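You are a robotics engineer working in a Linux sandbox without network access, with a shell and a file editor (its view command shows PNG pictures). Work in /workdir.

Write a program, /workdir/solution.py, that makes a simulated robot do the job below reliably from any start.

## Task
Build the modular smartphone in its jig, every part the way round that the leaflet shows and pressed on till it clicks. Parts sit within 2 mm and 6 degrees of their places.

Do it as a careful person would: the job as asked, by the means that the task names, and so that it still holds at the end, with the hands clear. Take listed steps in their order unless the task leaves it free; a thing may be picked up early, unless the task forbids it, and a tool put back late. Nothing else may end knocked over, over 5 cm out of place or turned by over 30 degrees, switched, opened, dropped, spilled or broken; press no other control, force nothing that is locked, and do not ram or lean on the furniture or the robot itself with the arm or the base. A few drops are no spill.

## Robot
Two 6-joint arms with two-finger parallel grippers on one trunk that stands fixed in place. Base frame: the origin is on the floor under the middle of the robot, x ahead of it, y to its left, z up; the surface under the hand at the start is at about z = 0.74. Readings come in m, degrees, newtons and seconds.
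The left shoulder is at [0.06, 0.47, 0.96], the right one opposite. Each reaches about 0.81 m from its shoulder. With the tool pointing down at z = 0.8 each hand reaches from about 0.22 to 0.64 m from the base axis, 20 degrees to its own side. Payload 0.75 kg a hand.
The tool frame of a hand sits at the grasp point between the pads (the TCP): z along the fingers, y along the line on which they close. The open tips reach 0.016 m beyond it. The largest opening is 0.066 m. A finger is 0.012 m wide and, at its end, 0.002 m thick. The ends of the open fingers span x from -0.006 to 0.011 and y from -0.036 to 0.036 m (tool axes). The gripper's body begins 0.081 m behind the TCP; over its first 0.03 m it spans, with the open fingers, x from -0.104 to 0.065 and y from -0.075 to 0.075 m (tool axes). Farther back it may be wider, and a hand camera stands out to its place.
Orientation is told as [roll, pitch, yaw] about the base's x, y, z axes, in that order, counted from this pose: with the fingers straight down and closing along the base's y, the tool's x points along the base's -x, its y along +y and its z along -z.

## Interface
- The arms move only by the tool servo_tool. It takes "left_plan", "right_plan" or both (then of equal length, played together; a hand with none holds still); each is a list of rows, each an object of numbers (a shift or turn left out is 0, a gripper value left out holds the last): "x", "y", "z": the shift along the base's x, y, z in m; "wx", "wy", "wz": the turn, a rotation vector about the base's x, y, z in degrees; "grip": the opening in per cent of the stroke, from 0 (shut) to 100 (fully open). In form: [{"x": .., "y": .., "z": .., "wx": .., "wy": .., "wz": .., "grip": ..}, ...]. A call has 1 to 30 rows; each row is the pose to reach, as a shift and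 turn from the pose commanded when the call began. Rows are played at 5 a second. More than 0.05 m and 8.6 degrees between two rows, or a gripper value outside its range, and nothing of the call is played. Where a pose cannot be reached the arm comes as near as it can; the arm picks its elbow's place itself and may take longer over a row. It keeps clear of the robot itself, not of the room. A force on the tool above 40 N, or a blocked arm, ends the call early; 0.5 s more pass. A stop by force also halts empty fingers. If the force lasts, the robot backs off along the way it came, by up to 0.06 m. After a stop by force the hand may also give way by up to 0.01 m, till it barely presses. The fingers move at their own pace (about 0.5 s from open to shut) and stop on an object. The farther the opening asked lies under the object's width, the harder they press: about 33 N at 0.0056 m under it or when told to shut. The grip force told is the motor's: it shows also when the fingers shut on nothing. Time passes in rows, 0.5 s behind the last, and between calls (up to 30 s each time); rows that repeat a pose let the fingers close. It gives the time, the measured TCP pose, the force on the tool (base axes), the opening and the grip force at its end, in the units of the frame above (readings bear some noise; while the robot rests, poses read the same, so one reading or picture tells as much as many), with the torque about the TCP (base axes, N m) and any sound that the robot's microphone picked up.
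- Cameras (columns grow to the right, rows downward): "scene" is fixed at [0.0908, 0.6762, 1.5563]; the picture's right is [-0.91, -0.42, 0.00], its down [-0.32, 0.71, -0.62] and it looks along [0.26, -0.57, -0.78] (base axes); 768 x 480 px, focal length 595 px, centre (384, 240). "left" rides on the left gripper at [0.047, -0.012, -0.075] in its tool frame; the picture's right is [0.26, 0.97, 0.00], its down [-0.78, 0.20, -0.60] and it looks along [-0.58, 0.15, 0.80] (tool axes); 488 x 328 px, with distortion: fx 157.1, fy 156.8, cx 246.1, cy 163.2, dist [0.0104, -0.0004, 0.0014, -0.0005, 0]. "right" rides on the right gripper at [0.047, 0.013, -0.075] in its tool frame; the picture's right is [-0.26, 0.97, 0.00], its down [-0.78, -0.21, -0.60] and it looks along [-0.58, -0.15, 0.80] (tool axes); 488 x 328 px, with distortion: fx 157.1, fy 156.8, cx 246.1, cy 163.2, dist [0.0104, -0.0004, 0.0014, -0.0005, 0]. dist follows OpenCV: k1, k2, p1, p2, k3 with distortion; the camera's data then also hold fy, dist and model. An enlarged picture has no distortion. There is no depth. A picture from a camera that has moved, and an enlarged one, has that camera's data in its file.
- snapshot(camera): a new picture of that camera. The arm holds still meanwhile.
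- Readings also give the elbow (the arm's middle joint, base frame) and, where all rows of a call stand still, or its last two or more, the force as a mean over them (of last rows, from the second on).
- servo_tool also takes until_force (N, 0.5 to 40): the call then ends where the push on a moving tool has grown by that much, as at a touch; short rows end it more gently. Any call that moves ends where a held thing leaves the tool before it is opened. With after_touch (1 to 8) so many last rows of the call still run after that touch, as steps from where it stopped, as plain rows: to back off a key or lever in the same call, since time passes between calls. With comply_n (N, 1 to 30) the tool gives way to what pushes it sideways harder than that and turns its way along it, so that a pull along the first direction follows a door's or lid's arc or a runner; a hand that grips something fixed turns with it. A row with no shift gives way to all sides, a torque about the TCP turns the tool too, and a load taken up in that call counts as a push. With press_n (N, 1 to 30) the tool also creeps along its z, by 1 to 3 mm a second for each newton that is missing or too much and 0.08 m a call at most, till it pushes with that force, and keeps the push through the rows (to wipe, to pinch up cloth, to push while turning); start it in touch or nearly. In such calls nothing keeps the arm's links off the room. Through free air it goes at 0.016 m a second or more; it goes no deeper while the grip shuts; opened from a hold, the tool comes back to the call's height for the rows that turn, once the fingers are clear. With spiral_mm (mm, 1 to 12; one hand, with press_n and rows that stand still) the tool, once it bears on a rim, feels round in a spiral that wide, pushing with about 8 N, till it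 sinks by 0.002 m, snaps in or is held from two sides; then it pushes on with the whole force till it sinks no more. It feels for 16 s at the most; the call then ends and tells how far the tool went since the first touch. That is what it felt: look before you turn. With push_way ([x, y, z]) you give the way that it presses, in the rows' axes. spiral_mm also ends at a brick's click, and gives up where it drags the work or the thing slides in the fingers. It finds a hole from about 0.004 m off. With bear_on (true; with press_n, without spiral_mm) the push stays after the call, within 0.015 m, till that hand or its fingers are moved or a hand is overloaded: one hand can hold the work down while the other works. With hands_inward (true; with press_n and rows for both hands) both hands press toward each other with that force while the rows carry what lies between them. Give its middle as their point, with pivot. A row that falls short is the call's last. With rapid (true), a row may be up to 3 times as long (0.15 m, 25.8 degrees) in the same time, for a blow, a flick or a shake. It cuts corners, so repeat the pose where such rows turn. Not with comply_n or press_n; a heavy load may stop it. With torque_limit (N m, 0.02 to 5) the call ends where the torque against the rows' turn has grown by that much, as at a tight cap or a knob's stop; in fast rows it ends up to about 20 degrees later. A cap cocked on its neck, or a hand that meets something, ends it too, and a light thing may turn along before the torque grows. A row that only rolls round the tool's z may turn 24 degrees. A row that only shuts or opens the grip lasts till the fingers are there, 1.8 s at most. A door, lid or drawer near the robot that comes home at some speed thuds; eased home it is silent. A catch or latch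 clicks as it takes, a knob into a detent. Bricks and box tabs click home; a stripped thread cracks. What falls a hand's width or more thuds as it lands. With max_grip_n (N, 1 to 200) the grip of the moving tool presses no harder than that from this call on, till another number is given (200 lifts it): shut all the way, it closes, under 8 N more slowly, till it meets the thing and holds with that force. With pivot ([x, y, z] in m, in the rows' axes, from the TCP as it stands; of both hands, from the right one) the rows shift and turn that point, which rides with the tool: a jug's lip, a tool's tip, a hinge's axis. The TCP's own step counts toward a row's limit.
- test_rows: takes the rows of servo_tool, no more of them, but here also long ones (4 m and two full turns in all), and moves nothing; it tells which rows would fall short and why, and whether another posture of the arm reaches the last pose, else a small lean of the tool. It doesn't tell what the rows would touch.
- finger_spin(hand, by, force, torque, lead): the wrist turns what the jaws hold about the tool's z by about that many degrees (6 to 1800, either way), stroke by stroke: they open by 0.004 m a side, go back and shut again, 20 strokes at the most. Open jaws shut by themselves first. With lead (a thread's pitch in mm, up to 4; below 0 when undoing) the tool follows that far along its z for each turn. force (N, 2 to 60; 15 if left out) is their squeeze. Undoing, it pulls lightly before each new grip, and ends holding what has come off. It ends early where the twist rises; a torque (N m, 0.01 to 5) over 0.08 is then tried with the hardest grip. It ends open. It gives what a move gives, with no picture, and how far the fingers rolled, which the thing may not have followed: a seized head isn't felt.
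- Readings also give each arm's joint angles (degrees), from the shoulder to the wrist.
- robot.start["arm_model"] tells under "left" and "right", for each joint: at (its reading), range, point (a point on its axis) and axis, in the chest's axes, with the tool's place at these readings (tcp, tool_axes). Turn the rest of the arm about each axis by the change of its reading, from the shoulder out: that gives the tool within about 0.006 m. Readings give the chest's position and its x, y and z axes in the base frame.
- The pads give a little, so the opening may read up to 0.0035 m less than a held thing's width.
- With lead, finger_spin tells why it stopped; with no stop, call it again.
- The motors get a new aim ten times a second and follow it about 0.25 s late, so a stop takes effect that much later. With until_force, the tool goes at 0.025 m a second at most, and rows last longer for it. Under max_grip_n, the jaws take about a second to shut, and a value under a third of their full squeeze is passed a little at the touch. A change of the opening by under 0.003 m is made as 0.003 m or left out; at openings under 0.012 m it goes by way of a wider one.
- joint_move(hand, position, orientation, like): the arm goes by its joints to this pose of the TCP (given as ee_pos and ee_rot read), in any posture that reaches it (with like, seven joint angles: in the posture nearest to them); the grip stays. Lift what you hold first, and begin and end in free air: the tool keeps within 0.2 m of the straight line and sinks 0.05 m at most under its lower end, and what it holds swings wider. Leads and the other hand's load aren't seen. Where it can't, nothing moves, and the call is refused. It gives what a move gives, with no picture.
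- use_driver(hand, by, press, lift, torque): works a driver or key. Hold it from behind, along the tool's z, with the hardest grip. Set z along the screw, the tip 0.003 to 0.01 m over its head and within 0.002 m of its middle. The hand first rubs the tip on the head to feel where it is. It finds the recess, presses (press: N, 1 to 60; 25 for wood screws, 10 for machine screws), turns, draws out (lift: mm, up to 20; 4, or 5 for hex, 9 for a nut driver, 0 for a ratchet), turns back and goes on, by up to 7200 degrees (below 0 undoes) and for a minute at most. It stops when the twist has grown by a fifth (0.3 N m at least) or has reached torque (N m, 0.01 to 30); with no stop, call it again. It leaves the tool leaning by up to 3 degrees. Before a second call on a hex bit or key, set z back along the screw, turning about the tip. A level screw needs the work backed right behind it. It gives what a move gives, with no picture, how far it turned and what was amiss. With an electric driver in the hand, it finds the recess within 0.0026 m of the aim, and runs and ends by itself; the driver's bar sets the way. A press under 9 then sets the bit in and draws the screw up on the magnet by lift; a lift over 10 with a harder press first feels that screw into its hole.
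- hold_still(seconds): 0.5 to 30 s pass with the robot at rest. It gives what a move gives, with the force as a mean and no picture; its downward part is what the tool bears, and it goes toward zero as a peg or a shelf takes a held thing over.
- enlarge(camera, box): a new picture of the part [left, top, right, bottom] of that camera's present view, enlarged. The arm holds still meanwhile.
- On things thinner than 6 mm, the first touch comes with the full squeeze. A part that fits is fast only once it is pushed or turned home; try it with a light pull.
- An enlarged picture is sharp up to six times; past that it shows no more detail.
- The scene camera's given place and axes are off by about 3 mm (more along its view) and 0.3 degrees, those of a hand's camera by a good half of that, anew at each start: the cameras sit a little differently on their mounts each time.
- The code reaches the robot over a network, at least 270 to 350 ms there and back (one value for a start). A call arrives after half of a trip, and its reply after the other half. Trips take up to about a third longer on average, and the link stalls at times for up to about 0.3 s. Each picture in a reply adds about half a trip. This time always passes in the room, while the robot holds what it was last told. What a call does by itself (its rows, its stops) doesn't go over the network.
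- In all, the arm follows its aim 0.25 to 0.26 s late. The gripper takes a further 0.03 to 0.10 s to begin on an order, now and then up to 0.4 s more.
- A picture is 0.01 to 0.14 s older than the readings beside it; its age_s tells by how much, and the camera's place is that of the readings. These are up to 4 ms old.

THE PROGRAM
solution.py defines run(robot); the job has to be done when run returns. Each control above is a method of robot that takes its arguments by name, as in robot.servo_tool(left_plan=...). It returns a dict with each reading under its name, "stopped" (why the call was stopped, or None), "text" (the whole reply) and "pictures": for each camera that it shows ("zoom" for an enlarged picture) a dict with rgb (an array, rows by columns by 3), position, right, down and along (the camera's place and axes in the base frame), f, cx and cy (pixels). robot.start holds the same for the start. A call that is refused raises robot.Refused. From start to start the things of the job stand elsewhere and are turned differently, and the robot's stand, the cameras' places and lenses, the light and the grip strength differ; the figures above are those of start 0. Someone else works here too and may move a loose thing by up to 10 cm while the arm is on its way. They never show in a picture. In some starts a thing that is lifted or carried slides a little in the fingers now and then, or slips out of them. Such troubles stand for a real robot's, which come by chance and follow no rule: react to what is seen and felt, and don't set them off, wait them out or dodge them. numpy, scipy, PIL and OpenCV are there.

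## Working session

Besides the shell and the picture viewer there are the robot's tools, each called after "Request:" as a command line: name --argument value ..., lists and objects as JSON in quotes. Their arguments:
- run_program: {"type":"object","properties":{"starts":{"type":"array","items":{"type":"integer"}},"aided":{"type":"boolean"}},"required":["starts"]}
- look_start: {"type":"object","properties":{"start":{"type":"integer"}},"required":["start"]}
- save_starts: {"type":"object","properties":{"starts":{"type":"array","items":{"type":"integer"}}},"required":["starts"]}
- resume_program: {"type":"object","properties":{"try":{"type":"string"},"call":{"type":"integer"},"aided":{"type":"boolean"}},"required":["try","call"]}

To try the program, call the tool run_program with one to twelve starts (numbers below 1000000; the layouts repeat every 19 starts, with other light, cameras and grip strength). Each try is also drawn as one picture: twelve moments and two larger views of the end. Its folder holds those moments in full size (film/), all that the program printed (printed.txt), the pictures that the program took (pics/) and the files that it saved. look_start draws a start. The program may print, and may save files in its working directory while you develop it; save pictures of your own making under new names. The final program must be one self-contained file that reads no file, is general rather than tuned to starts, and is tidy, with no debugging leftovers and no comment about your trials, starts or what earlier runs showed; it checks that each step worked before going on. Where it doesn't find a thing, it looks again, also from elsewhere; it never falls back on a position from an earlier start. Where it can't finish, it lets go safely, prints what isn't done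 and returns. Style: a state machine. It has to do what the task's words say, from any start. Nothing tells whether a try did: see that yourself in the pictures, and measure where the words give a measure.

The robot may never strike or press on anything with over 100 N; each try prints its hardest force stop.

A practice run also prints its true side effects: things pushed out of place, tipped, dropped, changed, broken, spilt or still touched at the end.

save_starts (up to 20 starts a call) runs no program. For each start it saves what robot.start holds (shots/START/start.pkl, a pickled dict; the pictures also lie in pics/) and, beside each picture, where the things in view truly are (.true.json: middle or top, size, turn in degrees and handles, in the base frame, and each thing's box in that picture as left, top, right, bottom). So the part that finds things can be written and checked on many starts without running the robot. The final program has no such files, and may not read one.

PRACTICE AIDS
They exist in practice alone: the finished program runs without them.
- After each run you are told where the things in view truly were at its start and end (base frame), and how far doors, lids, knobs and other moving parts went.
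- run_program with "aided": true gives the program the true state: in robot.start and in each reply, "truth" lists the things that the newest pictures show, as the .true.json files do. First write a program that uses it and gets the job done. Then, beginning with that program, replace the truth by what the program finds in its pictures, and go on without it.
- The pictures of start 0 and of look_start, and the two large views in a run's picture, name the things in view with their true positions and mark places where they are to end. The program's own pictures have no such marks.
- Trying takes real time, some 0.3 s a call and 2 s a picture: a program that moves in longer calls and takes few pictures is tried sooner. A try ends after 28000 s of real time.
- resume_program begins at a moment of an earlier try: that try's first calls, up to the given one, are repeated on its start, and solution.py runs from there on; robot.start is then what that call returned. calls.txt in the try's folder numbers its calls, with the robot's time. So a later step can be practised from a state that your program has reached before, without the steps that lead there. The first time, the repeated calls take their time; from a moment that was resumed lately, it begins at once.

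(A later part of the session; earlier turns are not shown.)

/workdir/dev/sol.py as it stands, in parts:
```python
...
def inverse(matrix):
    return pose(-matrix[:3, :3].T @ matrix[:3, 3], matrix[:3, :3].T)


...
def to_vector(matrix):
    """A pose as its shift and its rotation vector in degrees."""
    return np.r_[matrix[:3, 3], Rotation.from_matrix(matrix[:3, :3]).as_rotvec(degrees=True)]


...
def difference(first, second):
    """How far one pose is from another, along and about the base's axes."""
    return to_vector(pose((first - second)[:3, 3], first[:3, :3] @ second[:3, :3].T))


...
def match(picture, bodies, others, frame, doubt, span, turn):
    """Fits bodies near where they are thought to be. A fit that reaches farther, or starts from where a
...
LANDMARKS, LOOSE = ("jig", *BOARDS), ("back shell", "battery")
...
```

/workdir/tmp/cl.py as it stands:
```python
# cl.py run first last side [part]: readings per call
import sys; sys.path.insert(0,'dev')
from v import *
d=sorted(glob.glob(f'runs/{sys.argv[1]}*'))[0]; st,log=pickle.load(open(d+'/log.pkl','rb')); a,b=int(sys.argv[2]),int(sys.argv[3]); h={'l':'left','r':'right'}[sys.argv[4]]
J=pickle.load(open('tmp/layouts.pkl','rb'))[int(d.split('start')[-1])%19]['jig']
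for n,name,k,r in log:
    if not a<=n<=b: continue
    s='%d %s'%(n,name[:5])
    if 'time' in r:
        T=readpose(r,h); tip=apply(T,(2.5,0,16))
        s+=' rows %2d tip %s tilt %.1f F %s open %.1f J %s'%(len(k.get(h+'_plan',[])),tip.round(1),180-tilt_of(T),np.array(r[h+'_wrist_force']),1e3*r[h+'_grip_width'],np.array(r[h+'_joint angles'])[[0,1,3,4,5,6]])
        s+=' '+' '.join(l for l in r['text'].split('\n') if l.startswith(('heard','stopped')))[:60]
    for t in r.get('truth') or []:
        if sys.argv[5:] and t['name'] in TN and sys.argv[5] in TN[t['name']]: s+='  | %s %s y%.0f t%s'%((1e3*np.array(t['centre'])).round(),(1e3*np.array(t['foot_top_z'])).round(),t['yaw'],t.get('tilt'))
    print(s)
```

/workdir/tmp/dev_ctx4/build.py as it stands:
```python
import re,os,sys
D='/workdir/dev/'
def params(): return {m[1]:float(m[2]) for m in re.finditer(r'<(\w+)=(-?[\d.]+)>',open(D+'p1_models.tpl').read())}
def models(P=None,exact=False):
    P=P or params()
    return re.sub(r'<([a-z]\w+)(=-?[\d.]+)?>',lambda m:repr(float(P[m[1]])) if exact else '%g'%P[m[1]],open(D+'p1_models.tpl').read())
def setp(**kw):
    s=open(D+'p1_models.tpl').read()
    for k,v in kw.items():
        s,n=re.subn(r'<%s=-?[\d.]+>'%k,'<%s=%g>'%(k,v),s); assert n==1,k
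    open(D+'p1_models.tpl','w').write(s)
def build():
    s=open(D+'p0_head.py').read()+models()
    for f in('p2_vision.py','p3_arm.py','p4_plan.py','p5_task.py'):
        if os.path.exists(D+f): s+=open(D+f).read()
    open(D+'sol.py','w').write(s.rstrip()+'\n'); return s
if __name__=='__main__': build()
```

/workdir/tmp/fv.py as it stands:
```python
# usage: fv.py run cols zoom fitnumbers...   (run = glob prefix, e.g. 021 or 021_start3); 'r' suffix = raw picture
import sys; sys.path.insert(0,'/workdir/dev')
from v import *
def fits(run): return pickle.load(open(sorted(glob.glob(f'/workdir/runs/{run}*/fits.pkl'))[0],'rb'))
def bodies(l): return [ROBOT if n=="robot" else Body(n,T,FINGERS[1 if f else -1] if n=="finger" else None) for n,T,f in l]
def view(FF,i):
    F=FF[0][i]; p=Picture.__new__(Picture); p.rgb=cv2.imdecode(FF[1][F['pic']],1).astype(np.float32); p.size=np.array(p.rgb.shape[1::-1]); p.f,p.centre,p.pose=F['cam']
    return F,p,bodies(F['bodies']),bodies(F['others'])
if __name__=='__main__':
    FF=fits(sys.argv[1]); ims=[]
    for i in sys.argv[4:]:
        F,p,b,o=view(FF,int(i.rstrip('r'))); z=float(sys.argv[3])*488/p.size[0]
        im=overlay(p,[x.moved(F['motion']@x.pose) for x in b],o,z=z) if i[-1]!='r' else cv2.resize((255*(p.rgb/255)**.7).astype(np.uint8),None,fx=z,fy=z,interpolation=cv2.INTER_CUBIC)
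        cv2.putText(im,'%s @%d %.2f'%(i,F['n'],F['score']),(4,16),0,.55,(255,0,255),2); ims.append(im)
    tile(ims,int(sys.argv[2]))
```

```bash
cd /workdir && cut -c1-140 runs/025_start14/log.txt | awk '/plan \[.back sh/{f=1} /L land @830/{f=0} f' | head -40; cut -c1-140 runs/025_start14/log.txt | awk '/L grip @868/{f=1} /press \[.back/{f=0} f' | head -70
```

```text
== plan ['back shell'] @811 t=1701
   route left tilt 0 width 33.4 cost 0.3 seat from [341.72  61.57 740.32] yaw -99 tilt 1
== pick ['back shell'] @811 t=1701
    L travel @812 (1) [ 0.65  0.94 -0.59  0.22 -0.16 -0.15] Fz -0.2 open 41.8
      fit#774 @813 back shell 0.95 [ 0.26  0.55 -1.21  0.57  0.05  0.05]
      fit#775 @813 back shell 0.95 [ 0.26  0.55 -1.21  0.57  0.05  0.05]
    L settle @814 (1) [-0.3   0.29  1.52 -0.3   0.27 -0.09] Fz -1.1 open 41.8
      fit#776 @815 back shell 0.94 [ 0.08 -0.3  -0.18  0.21  0.05 -0.03]
      fit#777 @815 back shell 0.94 [ 0.08 -0.3  -0.18  0.21  0.05 -0.03]
    L settle @817 (2) [ 0.29 -0.7   0.58 -0.34  0.36  0.43] Fz 0.2 open 41.8
    L grip @818 (1) [341.52  54.28 755.63] Fz -0.1 open 32.5
      fit#778 @820 back shell 0.93 [-0.03 -0.16 -0.08 -0.1  -0.11  0.01]
      fit#779 @820 back shell 0.93 [-0.03 -0.16 -0.08 -0.1  -0.11  0.01]
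== set_down ['back shell'] @820 t=1719
    L travel @821 (1) [ 0.21  0.65 -0.41  0.04  0.16  0.55] Fz -1.2 open 32.5
      fit#780 @822 jig 0.69 [-0.48 -4.54 -6.76 -0.21 -0.45  0.02]
      fit#781 @822 jig 0.68 [-0.59 -4.09 -6.27 -0.28 -0.61  0.03]
      fit#782 @822 jig 0.69 [-0.48 -4.73 -6.78 -0.13 -0.46  0.02]
      fit#783 @823 back shell 0.81 [-0.09 -0.01 -0.03  0.04  0.09 -0.09]
      fit#784 @823 back shell 0.81 [-0.02 -0.09 -0.13  0.09  0.08 -0.05]
    L settle @825 (2) [ 0.08 -0.44  1.52  0.15 -0.32 -0.08] Fz -0.6 open 32.5
      fit#785 @826 jig 0.54 [ 0.03 -1.03 -1.1  -0.27 -0.12  0.04]
      fit#786 @826 jig 0.58 [ 0.62  4.14  6.08  0.08 -0.27 -0.01]
      fit#787 @826 jig 0.40 [ 0.51  1.73  2.46 -0.1   0.11  0.02]
      fit#788 @827 back shell 0.56 [ 0.12 -0.06  0.24  0.04  0.36 -0.38]
      fit#789 @827 back shell 0.73 [ 0.29  0.23 -0.39 -0.52  1.56 -0.55]
    L land @828 (1) [ 1.26 -1.15  7.57  0.04 -0.65 -0.05] Fz 9.9 open 32.5
== plan ['back shell'] @861 t=1811
   route left tilt 0 width 33.4 cost 0.3 seat from [318.58  20.98 746.68] yaw -113 tilt 0
== pick ['back shell'] @861 t=1811
    L travel @862 (1) [-0.67  1.78 -0.72  0.35  0.23  0.2 ] Fz -0.3 open 42.2
      fit#801 @863 back shell 0.95 [-0.88 -0.5  -0.16 -0.31  0.04 -0.03]
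      fit#802 @863 back shell 0.95 [-0.88 -0.5  -0.16 -0.31  0.04 -0.03]
    L settle @864 (1) [-0.72  0.61 -0.03  0.53  0.16  0.22] Fz -0.8 open 42.2
      fit#803 @865 back shell 0.95 [-0.9  -0.79  0.1  -0.09  0.35 -0.04]
      fit#804 @865 back shell 0.95 [-0.9  -0.79  0.1  -0.09  0.35 -0.04]
    L settle @867 (2) [ 0.81  0.3   0.39  0.07 -0.19  0.15] Fz -0.8 open 42.2
    L grip @868 (1) [316.38  17.42 763.03] Fz -0.4 open 32.5
      fit#805 @870 back shell 0.94 [-1.17  0.74 -0.08  0.   -0.21 -0.08]
      fit#806 @870 back shell 0.94 [-1.17  0.74 -0.08  0.   -0.21 -0.08]
    L grip @868 (1) [316.38  17.42 763.03] Fz -0.4 open 32.5
      fit#805 @870 back shell 0.94 [-1.17  0.74 -0.08  0.   -0.21 -0.08]
      fit#806 @870 back shell 0.94 [-1.17  0.74 -0.08  0.   -0.21 -0.08]
== set_down ['back shell'] @870 t=1826
    L travel @871 (1) [ 0.85  0.06 -0.6  -0.22 -0.16  0.06] Fz -1.4 open 32.5
      fit#807 @872 jig 0.69 [ 0.25  1.1   1.41  0.19 -0.04 -0.01]
      fit#808 @872 jig 0.69 [ 0.25  1.09  1.42  0.2  -0.04 -0.01]
      fit#809 @872 jig 0.68 [ 0.25  1.09  1.4   0.19 -0.04 -0.01]
      fit#810 @873 back shell 0.80 [-0.06  0.02  0.06  0.06 -0.05 -0.  ]
      fit#811 @873 back shell 0.53 [ 0.97 -0.79 -0.51 -0.25 -0.9   0.01]
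    L settle @875 (2) [ 0.42 -0.89  1.49  0.02 -0.12 -0.24] Fz 1.0 open 32.5
      fit#812 @876 jig 0.65 [ 0.11 -1.1   0.13  0.16 -0.02 -0.09]
      fit#813 @876 jig 0.91 [ 0.82  4.44  6.26  0.02  0.26 -0.05]
      fit#814 @877 back shell 0.77 [ 0.15  0.14 -0.42 -0.46  1.01 -0.25]
      fit#815 @877 back shell 0.59 [ 1.02 -0.17 -0.78 -0.49  0.19  0.14]
    L land @878 (1) [-0.62 -3.5  -1.   -0.02 -0.19 -0.21] Fz 0.1 open 32.5
    L land @880 (1) [-0.51  0.29 -1.13  0.29  0.07 -0.01] Fz 0.5 open 32.5
      fit#816 @881 jig 0.93 [-0.27  0.65  0.37  0.09  0.32  0.08]
      fit#817 @881 jig 0.93 [-0.27  0.65  0.37  0.09  0.32  0.08]
      fit#818 @882 back shell 0.81 [ 0.01  0.04 -0.89 -0.71 -0.09 -0.68]
      fit#819 @882 back shell 0.50 [ 1.34  0.5  -0.57 -0.35 -0.81 -0.61]
    L land @884 (1) [-0.51  0.59 -1.3   0.09  0.19  0.02] Fz -1.4 open 32.5
      fit#820 @885 jig 1.00 [-0.   -0.26 -0.51 -0.05 -0.17 -0.01]
      fit#821 @885 jig 1.00 [-0.   -0.26 -0.51 -0.05 -0.17 -0.01]
      fit#822 @886 back shell 0.83 [-0.15 -0.03 -0.09 -0.24 -0.23 -0.19]
      fit#823 @886 back shell 0.82 [ 0.65 -0.63 -0.54 -0.36 -0.8   0.  ]
    L land @888 (1) [ 0.96 -0.16  0.31  0.12 -0.12  0.22] Fz -0.1 open 32.5
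    L land @890 (1) [-0.17  0.82 -0.42  0.42  0.28  0.12] Fz -0.8 open 32.5
    L land @892 (1) [ 0.21  0.66 -1.    0.24  0.04  0.12] Fz 1.6 open 32.5
    L land @894 (1) [-0.04  0.6   0.08  0.36  0.2   0.12] Fz -0.9 open 32.5
      fit#824 @895 jig 0.94 [ 0.29 -0.   -0.05  0.02  0.06 -0.02]
      fit#825 @895 jig 0.96 [ 0.29 -0.   -0.05  0.02  0.06 -0.02]
      fit#826 @896 back shell 0.84 [-0.    0.    0.04 -0.14 -0.16 -0.05]
      fit#827 @896 back shell 0.82 [ 0.83 -0.71 -0.48 -0.21 -0.63  0.09]
    L land @898 (1) [-0.3   0.39 -0.8   0.32 -0.16 -0.  ] Fz 1.0 open 32.5
      fit#828 @899 jig 0.92 [-0.14  0.23  0.41  0.    0.07 -0.08]
      fit#829 @899 jig 0.92 [-0.14  0.24  0.41  0.    0.08 -0.08]
      fit#830 @900 back shell 0.92 [ 0.01 -0.05  0.04 -0.15 -0.32  0.03]
      fit#831 @900 back shell 0.93 [ 0.03 -0.06  0.02 -0.12 -0.3   0.04]
== release ['back shell'] @900 t=1883
    L grip @901 (1) [467.53  85.06 773.6 ] Fz -0.7 open 37.5
== inspect ['back shell'] @902 t=1889
    L travel @903 (1) [-0.07 -0.49  0.31 -0.02  0.14  0.1 ] Fz -0.1 open 37.5
      fit#832 @904 jig 0.79 [-0.31  0.2   0.26 -0.03  0.27  0.1 ]
      fit#833 @904 jig 0.78 [-0.32  0.19  0.24 -0.03  0.26  0.09]
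      fit#834 @905 back shell 0.91 [ 0.2   0.14 -0.34  0.36  0.11  0.  ]
      fit#835 @905 back shell 0.91 [ 0.2   0.14 -0.34  0.36  0.1   0.  ]
   in seat [ 0.    0.1  -0.34  0.95  0.39  0.06]
```

```bash
cd /workdir && python tmp/fv.py 025_start14 2 1.6 780 785 812 813
```

```text
(no output)
```

View /workdir/tmp/a.png

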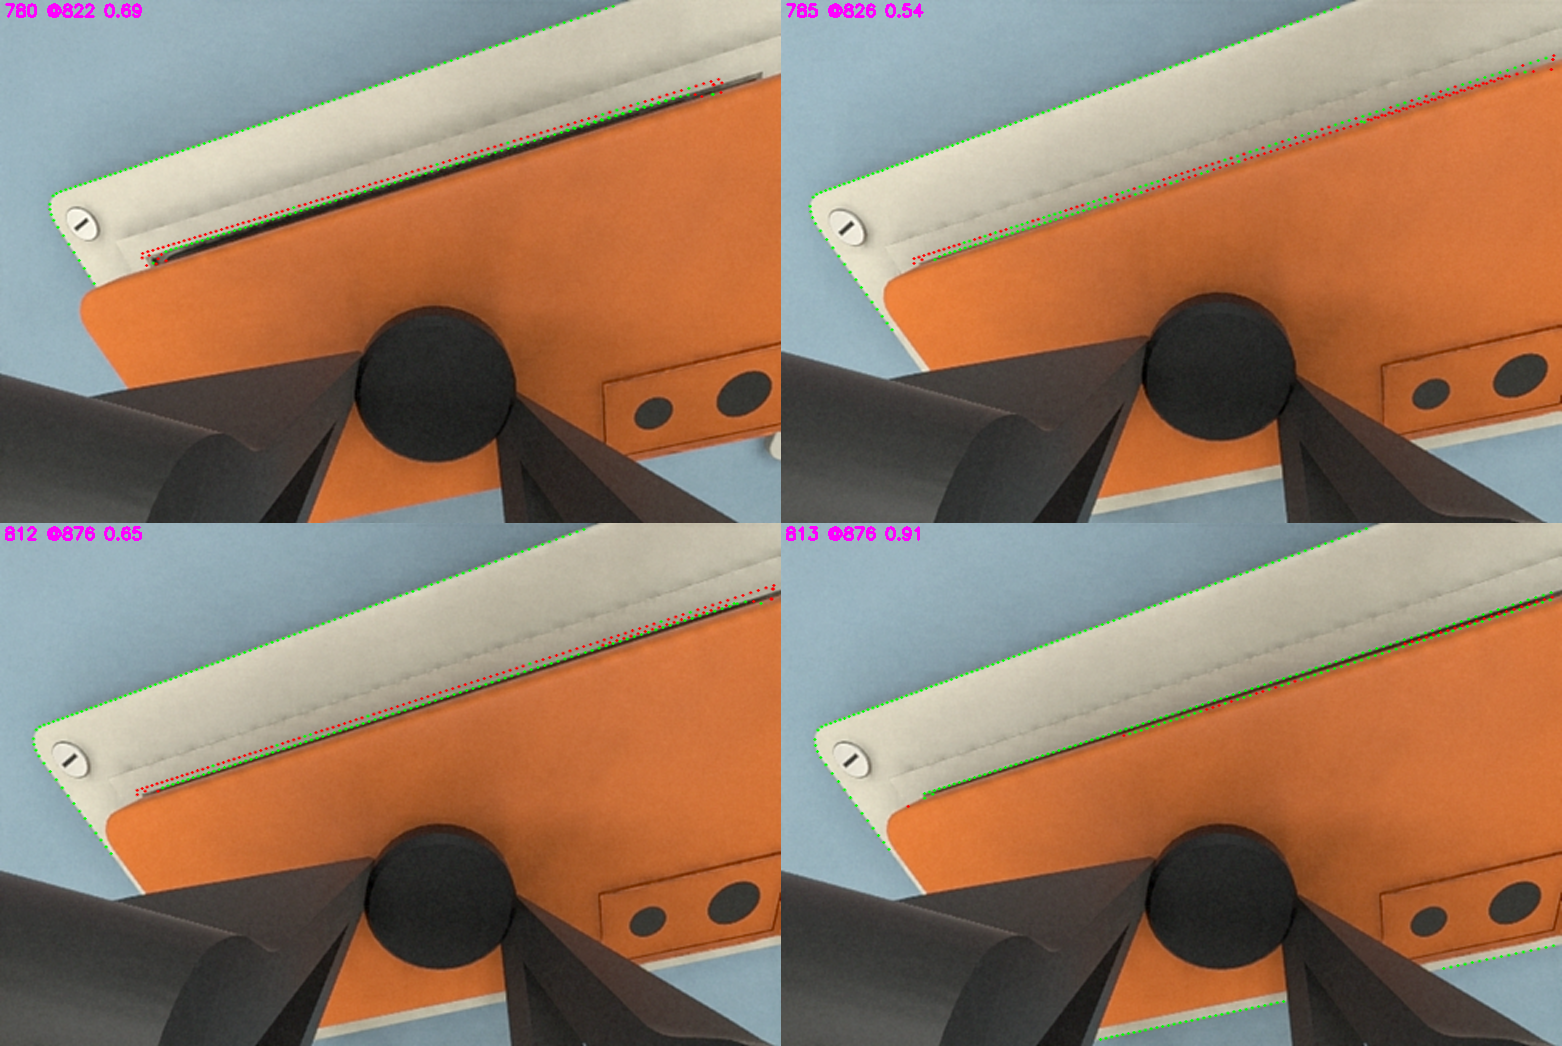

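```bash
cd /workdir && cat > tmp/bs.py <<'E'
import sys; sys.path.insert(0,'dev'); sys.path.insert(0,'tmp')
from v import *
from fv import fits
import collections
for run in sys.argv[1:]:
    F,_=fits(run); by=collections.OrderedDict()
    for i,f in enumerate(F):
        if f['bodies'][0][0] in LANDMARKS and f['cam'][2][2,3]<1100 and f['doubt'][0]<10: by.setdefault(f['n'],[]).append((i,f))
    rows=collections.defaultdict(list); last=None
    for n,fs in by.items():
        i,f=max(fs,key=lambda x:x[1]['score']); v=to_vector(inverse(f['frame'])@f['motion']@f['frame']); cam=f['cam'][2]
        far=last is None or np.linalg.norm(difference(cam,last)[:3])>35; last=cam
        shell=any(b[0]=='back shell' and np.linalg.norm(b[1][:2,3]-f['bodies'][0][1][:2,3])<30 for b in f['bodies']+f['others'])
        rows[(f['bodies'][0][0]=='jig',far,shell)].append(np.r_[v,f['score'],i])
    for k,r in sorted(rows.items()):
        r=np.array(r); print(run,'jig' if k[0] else 'brd','far ' if k[1] else 'near','shell' if k[2] else '     ',len(r),'rms',np.sqrt((r[:,:6]**2).mean(0)),'max',np.abs(r[:,:6]).max(0),'score min %.2f med %.2f'%(r[:,6].min(),np.median(r[:,6])))
E
python tmp/bs.py 025_start12 025_start14 025_start18 025_start8
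```

```text
025_start12 brd near       9 rms [0.31 0.3  0.25 0.15 0.18 0.06] max [0.87 0.56 0.47 0.26 0.45 0.09] score min 0.68 med 0.87
025_start12 brd far        19 rms [1.54 1.62 0.74 0.22 0.23 0.13] max [3.65 4.37 1.66 0.44 0.49 0.24] score min 0.65 med 0.89
025_start12 jig near       59 rms [0.45 0.33 0.3  0.13 0.18 0.08] max [1.43 0.98 1.03 0.25 0.47 0.3 ] score min 0.72 med 0.86
025_start12 jig near shell 12 rms [0.32 0.62 0.24 0.24 0.41 0.09] max [0.56 1.67 0.62 0.47 0.88 0.19] score min 0.88 med 0.96
025_start12 jig far        22 rms [0.83 1.15 0.42 0.24 0.14 0.11] max [1.6  2.78 0.96 0.55 0.29 0.29] score min 0.74 med 0.87
025_start12 jig far  shell 1 rms [0.01 0.41 0.02 0.47 0.37 0.11] max [0.01 0.41 0.02 0.47 0.37 0.11] score min 0.94 med 0.94
025_start14 brd far        14 rms [1.4  1.17 0.33 0.2  0.31 0.12] max [2.24 2.88 0.9  0.36 0.63 0.25] score min 0.76 med 0.90
025_start14 jig near       61 rms [0.32 0.28 0.31 0.14 0.15 0.06] max [0.89 0.85 0.99 0.37 0.42 0.14] score min 0.78 med 0.86
025_start14 jig near shell 16 rms [0.43 1.98 2.8  0.13 0.27 0.07] max [0.82 4.73 6.78 0.41 0.6  0.17] score min 0.58 med 0.92
025_start14 jig far        29 rms [0.98 0.87 0.38 0.19 0.16 0.1 ] max [2.49 2.02 1.   0.33 0.33 0.22] score min 0.78 med 0.86
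025_start14 jig far  shell 1 rms [0.76 0.53 0.42 0.57 0.32 0.13] max [0.76 0.53 0.42 0.57 0.32 0.13] score min 0.93 med 0.93
025_start18 brd near       3 rms [0.05 0.63 0.42 0.06 0.16 0.03] max [0.08 1.07 0.6  0.1  0.18 0.05] score min 0.94 med 0.95
025_start18 brd far        14 rms [2.4  1.13 0.53 0.26 0.24 0.23] max [5.54 2.1  1.08 0.48 0.41 0.54] score min 0.68 med 0.91
025_start18 jig near       56 rms [0.52 0.41 0.21 0.15 0.19 0.08] max [1.64 1.04 0.54 0.33 0.6  0.19] score min 0.76 med 0.86
025_start18 jig far        32 rms [0.97 0.82 0.44 0.21 0.17 0.13] max [3.4  2.04 1.21 0.61 0.41 0.38] score min 0.75 med 0.86
025_start8 brd near       7 rms [0.31 0.63 0.47 0.12 0.13 0.09] max [0.64 1.11 1.08 0.18 0.29 0.13] score min 0.81 med 0.86
025_start8 brd far        12 rms [2.03 1.72 2.1  0.19 0.26 0.1 ] max [3.69 2.82 6.79 0.33 0.58 0.2 ] score min 0.79 med 0.88
025_start8 jig near       96 rms [0.53 0.49 0.52 0.15 0.18 0.11] max [1.7  1.33 1.85 0.6  0.73 0.35] score min 0.77 med 0.89
025_start8 jig far        54 rms [1.37 0.8  0.63 0.16 0.21 0.1 ] max [3.19 1.99 1.21 0.45 0.64 0.26] score min 0.80 med 0.88
```

```bash
cd /workdir && python tmp/cl.py 025_start8 160 172 l silver | cut -c1-200;  for r in 8 12 14 18; do grep "in seat" runs/025_start$r/log.txt | awk -F'[][]' '{split($2,a," "); if (a[1]^2+a[2]^2<25 && (a[1]^2>0.5||a[2]^2>0.5||a[6]^2>9||a[3]>2)) print $2}'; echo; done
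```

```text
160 enlar  | [546. 102. 771.] [767. 775.] y-89 t3
161 enlar  | [546. 102. 771.] [767. 775.] y-89 t3
162 servo rows 11 tip [546.2  99.4 763. ] tilt 11.0 F [ 1.8 -1.   0.5] open 14.1 J [  39.4   58.8   48.8   -6.1   63.  -135.7]   | [547. 103. 764.] [760. 767.] y-89 t2
163 servo rows  6 tip [543.7  96.9 765.3] tilt 10.6 F [ 1.  -1.8 -1.3] open 14.1 J [  39.5   58.5   48.8   -5.4   63.3 -135.9]   | [544. 100. 766.] [762. 770.] y-89 t1
164 servo rows 11 tip [544.7  98.4 762.2] tilt 10.7 F [ 2.6 -1.6  0.2] open 14.1 J [  39.5   58.8   48.8   -5.8   63.1 -135.6]   | [546. 102. 763.] [759. 767.] y-89 t1
165 servo rows  6 tip [544.8  97.7 767. ] tilt 10.8 F [-0.5 -0.3 -0.8] open 14.1 J [  39.5   58.3   48.8   -5.7   63.4 -135.6]   | [546. 101. 768.] [764. 771.] y-89 t1
166 servo rows 11 tip [544.2  98.2 762.2] tilt 10.6 F [ 3.8 -4.1  0.5] open 14.1 J [  39.4   58.8   48.8   -5.6   63.1 -135.7]   | [545. 102. 763.] [759. 767.] y-89 t1
167 enlar  | [545. 102. 763.] [759. 767.] y-89 t1
168 enlar  | [545. 102. 763.] [759. 767.] y-89 t1
169 servo rows  3 tip [543.6  96.1 762.6] tilt 11.0 F [ 1.7 -2.7  0.1] open 19.0 J [  39.7   58.6   49.3   -5.8   62.5 -135.7]   | [545. 101. 763.] [759. 766.] y-89 t0
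170 servo rows  9 tip [544.5  96.1 772.4] tilt 11.3 F [ 3.  -2.8 -1.2] open 19.0 J [  39.6   57.5   49.5   -5.7   62.9 -135.7]   | [545. 101. 763.] [760. 767.] y-78 t0
171 servo rows  5 tip [544.4  95.5 779.4] tilt 11.4 F [ 5.9 -5.1 -1.2] open 35.0 J [  39.6   56.8   49.5   -5.5   63.4 -135.7]   | [545. 101. 763.] [760. 767.] y-78 t0
172 enlar  | [545. 101. 763.] [760. 767.] y-78 t0
-0.68 -1.17  0.39 -1.09  0.02  0.36
 0.47 -0.17  2.02 -0.04 -0.21 11.99
 0.88  0.46  1.66 -0.12 -0.22  0.49
-0.59  1.65  2.66  0.04 -1.03  2.66

-0.43 -0.48  2.7  -0.34  1.68 -0.56
-0.21 -0.62  2.02 -0.88  1.36 -0.06

0.13 0.31 2.66 0.1  0.06 0.39
-0.04 -0.23  3.2   0.35 -0.01  0.03

-0.39 -0.06  2.16  0.36  0.57  0.02
```

```bash
cd /workdir && cat > tmp/ls.py <<'E'
# landing statistics
import re,sys,glob,numpy as np
np.set_printoptions(precision=2,suppress=True,linewidth=200)
for run in sys.argv[1:]:
  for d in sorted(glob.glob(f'runs/{run}*')):
    st=None; R={}; cnt={}; seq=[]
    for l in open(d+'/log.txt'):
        m=re.match(r"== (\w+) (\[.*\]) @(\d+)",l)
        if m:
            if st: cnt.setdefault(st,[]).append(int(m[3])-n0)
            st=m[1]; n0=int(m[3])
        m=re.match(r"\s+([LR]) (\w+) @(\d+) \((\d+)\) \[(.*)\] Fz (\S+)",l)
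        if m and m[2] in('land','settle'): R.setdefault((st,m[2]),[]).append([float(x) for x in m[5].split()]+[float(m[6]),int(m[4])])
    print(d,{k:(len(v),sum(v)) for k,v in cnt.items() if sum(v)})
    for k,v in R.items():
        v=np.array(v); print('  ',k,len(v),'med',np.median(v,0)[[0,1,2,6]],'mad',1.48*np.median(np.abs(v-np.median(v,0)),0)[[0,1,2,5]],'calls %.1f'%v[:,7].mean())
E
python tmp/ls.py 025
```

```text
runs/025_start12 {'survey': (1, 19), 'pick': (18, 224), 'set_down': (18, 226), 'release': (18, 36), 'inspect': (33, 99), 'press': (15, 125)}
   ('pick', 'settle') 36 med [ 0.12 -0.05  0.04 -0.55] mad [0.77 0.64 0.73 0.3 ] calls 2.6
   ('set_down', 'settle') 18 med [ 0.15 -0.04  0.08 -0.8 ] mad [0.77 0.73 1.21 0.34] calls 1.9
   ('set_down', 'land') 40 med [ 0.08 -0.36  0.17 -0.55] mad [0.79 0.84 0.68 0.21] calls 1.0
   ('press', 'settle') 15 med [-0.21 -0.09 -0.19 -0.7 ] mad [0.58 0.68 0.81 0.37] calls 1.9
   ('press', 'land') 16 med [ 0.13 -0.14  0.62  0.55] mad [0.6  0.64 0.37 0.38] calls 1.0
runs/025_start14 {'survey': (2, 45), 'pick': (27, 317), 'set_down': (25, 288), 'release': (23, 46), 'inspect': (37, 103), 'press': (15, 137), 'find': (3, 13), 'recover': (6, 10)}
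   ('pick', 'settle') 52 med [ 0.18  0.13  0.27 -0.65] mad [0.67 0.66 0.58 0.22] calls 2.5
   ('set_down', 'settle') 25 med [ 0.11 -0.17  0.19 -0.5 ] mad [0.61 0.7  0.83 0.13] calls 1.5
   ('set_down', 'land') 59 med [ 0.23 -0.29  0.27 -0.1 ] mad [1.14 0.89 1.58 0.19] calls 1.0
   ('press', 'settle') 15 med [ 0.15  0.09 -0.12 -0.5 ] mad [1.15 1.05 0.87 0.24] calls 1.5
   ('press', 'land') 22 med [ 0.56 -0.49  0.69  0.05] mad [0.61 0.41 0.57 0.23] calls 1.0
runs/025_start18 {'survey': (3, 80), 'pick': (22, 348), 'set_down': (14, 152), 'release': (14, 28), 'inspect': (27, 81), 'press': (13, 105), 'recover': (8, 16), 'find': (6, 17)}
   ('pick', 'settle') 36 med [-0.18  0.17  0.19 -0.3 ] mad [0.92 1.1  0.84 0.29] calls 6.3
   ('set_down', 'settle') 14 med [ 0.7  -0.64  0.01 -0.75] mad [1.06 0.74 0.98 0.1 ] calls 1.2
   ('set_down', 'land') 25 med [ 0.44 -0.49  0.27 -0.5 ] mad [0.64 0.28 0.37 0.22] calls 1.0
   ('press', 'settle') 13 med [ 0.35 -0.3   0.16 -0.7 ] mad [0.46 0.43 1.35 0.31] calls 1.2
   ('press', 'land') 14 med [ 0.08 -0.22  0.01 -0.15] mad [0.37 0.26 0.58 0.33] calls 1.0
runs/025_start8 {'survey': (5, 80), 'pick': (33, 458), 'set_down': (27, 312), 'release': (25, 50), 'inspect': (32, 92), 'press': (17, 189), 'recover': (15, 28), 'find': (9, 40)}
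   ('pick', 'settle') 58 med [ 0.09  0.18  0.41 -0.4 ] mad [0.81 0.7  1.01 0.21] calls 4.0
   ('set_down', 'settle') 27 med [ 0.31 -0.4   0.65 -0.6 ] mad [0.92 0.67 1.08 0.3 ] calls 1.9
   ('set_down', 'land') 52 med [-0.27 -0.24 -0.92 -0.25] mad [1.05 0.9  2.03 0.18] calls 1.0
   ('press', 'settle') 17 med [ 0.04 -0.3  -0.02 -0.5 ] mad [0.58 0.73 0.56 0.19] calls 2.2
   ('press', 'land') 19 med [ 0.06 -0.27  0.62  1.  ] mad [0.7  0.67 0.52 0.27] calls 1.0
```

```bash
cd /workdir && ls && ls dev tmp | head -100 && wc -l dev/*.py dev/*.tpl && cat dev/mk.sh && cat dev/build.py
```

```text
dev
pics
runs
shots
solution.py
start0
tmp
dev:
__pycache__
build.py
calib.py
dbg.py
mk.sh
p0_head.py
p1_models.tpl
p2_vision.py
p3_arm.py
p4_plan.py
p5_task.py
sol.py
u.py
v.py
x.py

tmp:
a.png
b.png
bs.py
c.png
c1.py
c10.py
c11.py
c2.py
c3.py
c4.py
c5.py
c6.py
c7.py
c8.py
c9.py
cl.py
dev_ctx4
f.py
fr.py
fv.py
groups.pkl
id1.py
id10.py
id11.py
id2.py
id3.py
id4.py
id5.py
id6.py
id7.py
id8.py
id9.py
j1.py
j2.py
j3.py
k.py
lay.py
layouts.pkl
leaf.py
leaflet.png
ls.py
lv.py
m0.png
m1.png
m2.png
m3.png
m4.png
mo.py
mont.py
p1.py
pl.py
r.py
reach.py
reach2.py
s1.py
sv.py
t1.py
t2.py
t3.py
t4.py
t5.py
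top.py
tr.py
tr2.py
ts.py
tt.py
    17 dev/build.py
    47 dev/calib.py
    86 dev/dbg.py
    81 dev/p0_head.py
   233 dev/p2_vision.py
   253 dev/p3_arm.py
   140 dev/p4_plan.py
   435 dev/p5_task.py
  1348 dev/sol.py
    27 dev/u.py
    26 dev/v.py
    50 dev/x.py
   206 dev/p1_models.tpl
  2949 total
#!/bin/bash
# mk.sh [run call state]: builds sol.py and a logging solution.py
cd /workdir; python dev/build.py
if [ -n "$1" ]; then B="dbg.resume(robot,'$1',$2,'$3').run()"; else B="Assembly(robot).run()"; fi
cat > solution.py <<EOT
import sys; sys.path.insert(0,'/workdir/dev')
import dbg, sol
from sol import *
def run(robot): dbg.harness(robot,sol,body)
def body(robot): $B
EOT
import re,os,sys
D='/workdir/dev/'
def params(): return {m[1]:float(m[2]) for m in re.finditer(r'<(\w+)=(-?[\d.]+)>',open(D+'p1_models.tpl').read())}
def models(P=None,exact=False):
    P=P or params()
    return re.sub(r'<([a-z]\w+)(=-?[\d.]+)?>',lambda m:repr(float(P[m[1]])) if exact else '%g'%P[m[1]],open(D+'p1_models.tpl').read())
def setp(**kw):
    s=open(D+'p1_models.tpl').read()
    for k,v in kw.items():
        s,n=re.subn(r'<%s=-?[\d.]+>'%k,'<%s=%g>'%(k,v),s); assert n==1,k
    open(D+'p1_models.tpl','w').write(s)
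def build():
    s=open(D+'p0_head.py').read()+models()
    for f in('p2_vision.py','p3_arm.py','p4_plan.py','p5_task.py'):
        if os.path.exists(D+f): s+=open(D+f).read()
    open(D+'sol.py','w').write(s.rstrip()+'\n'); return s
if __name__=='__main__': build()
```

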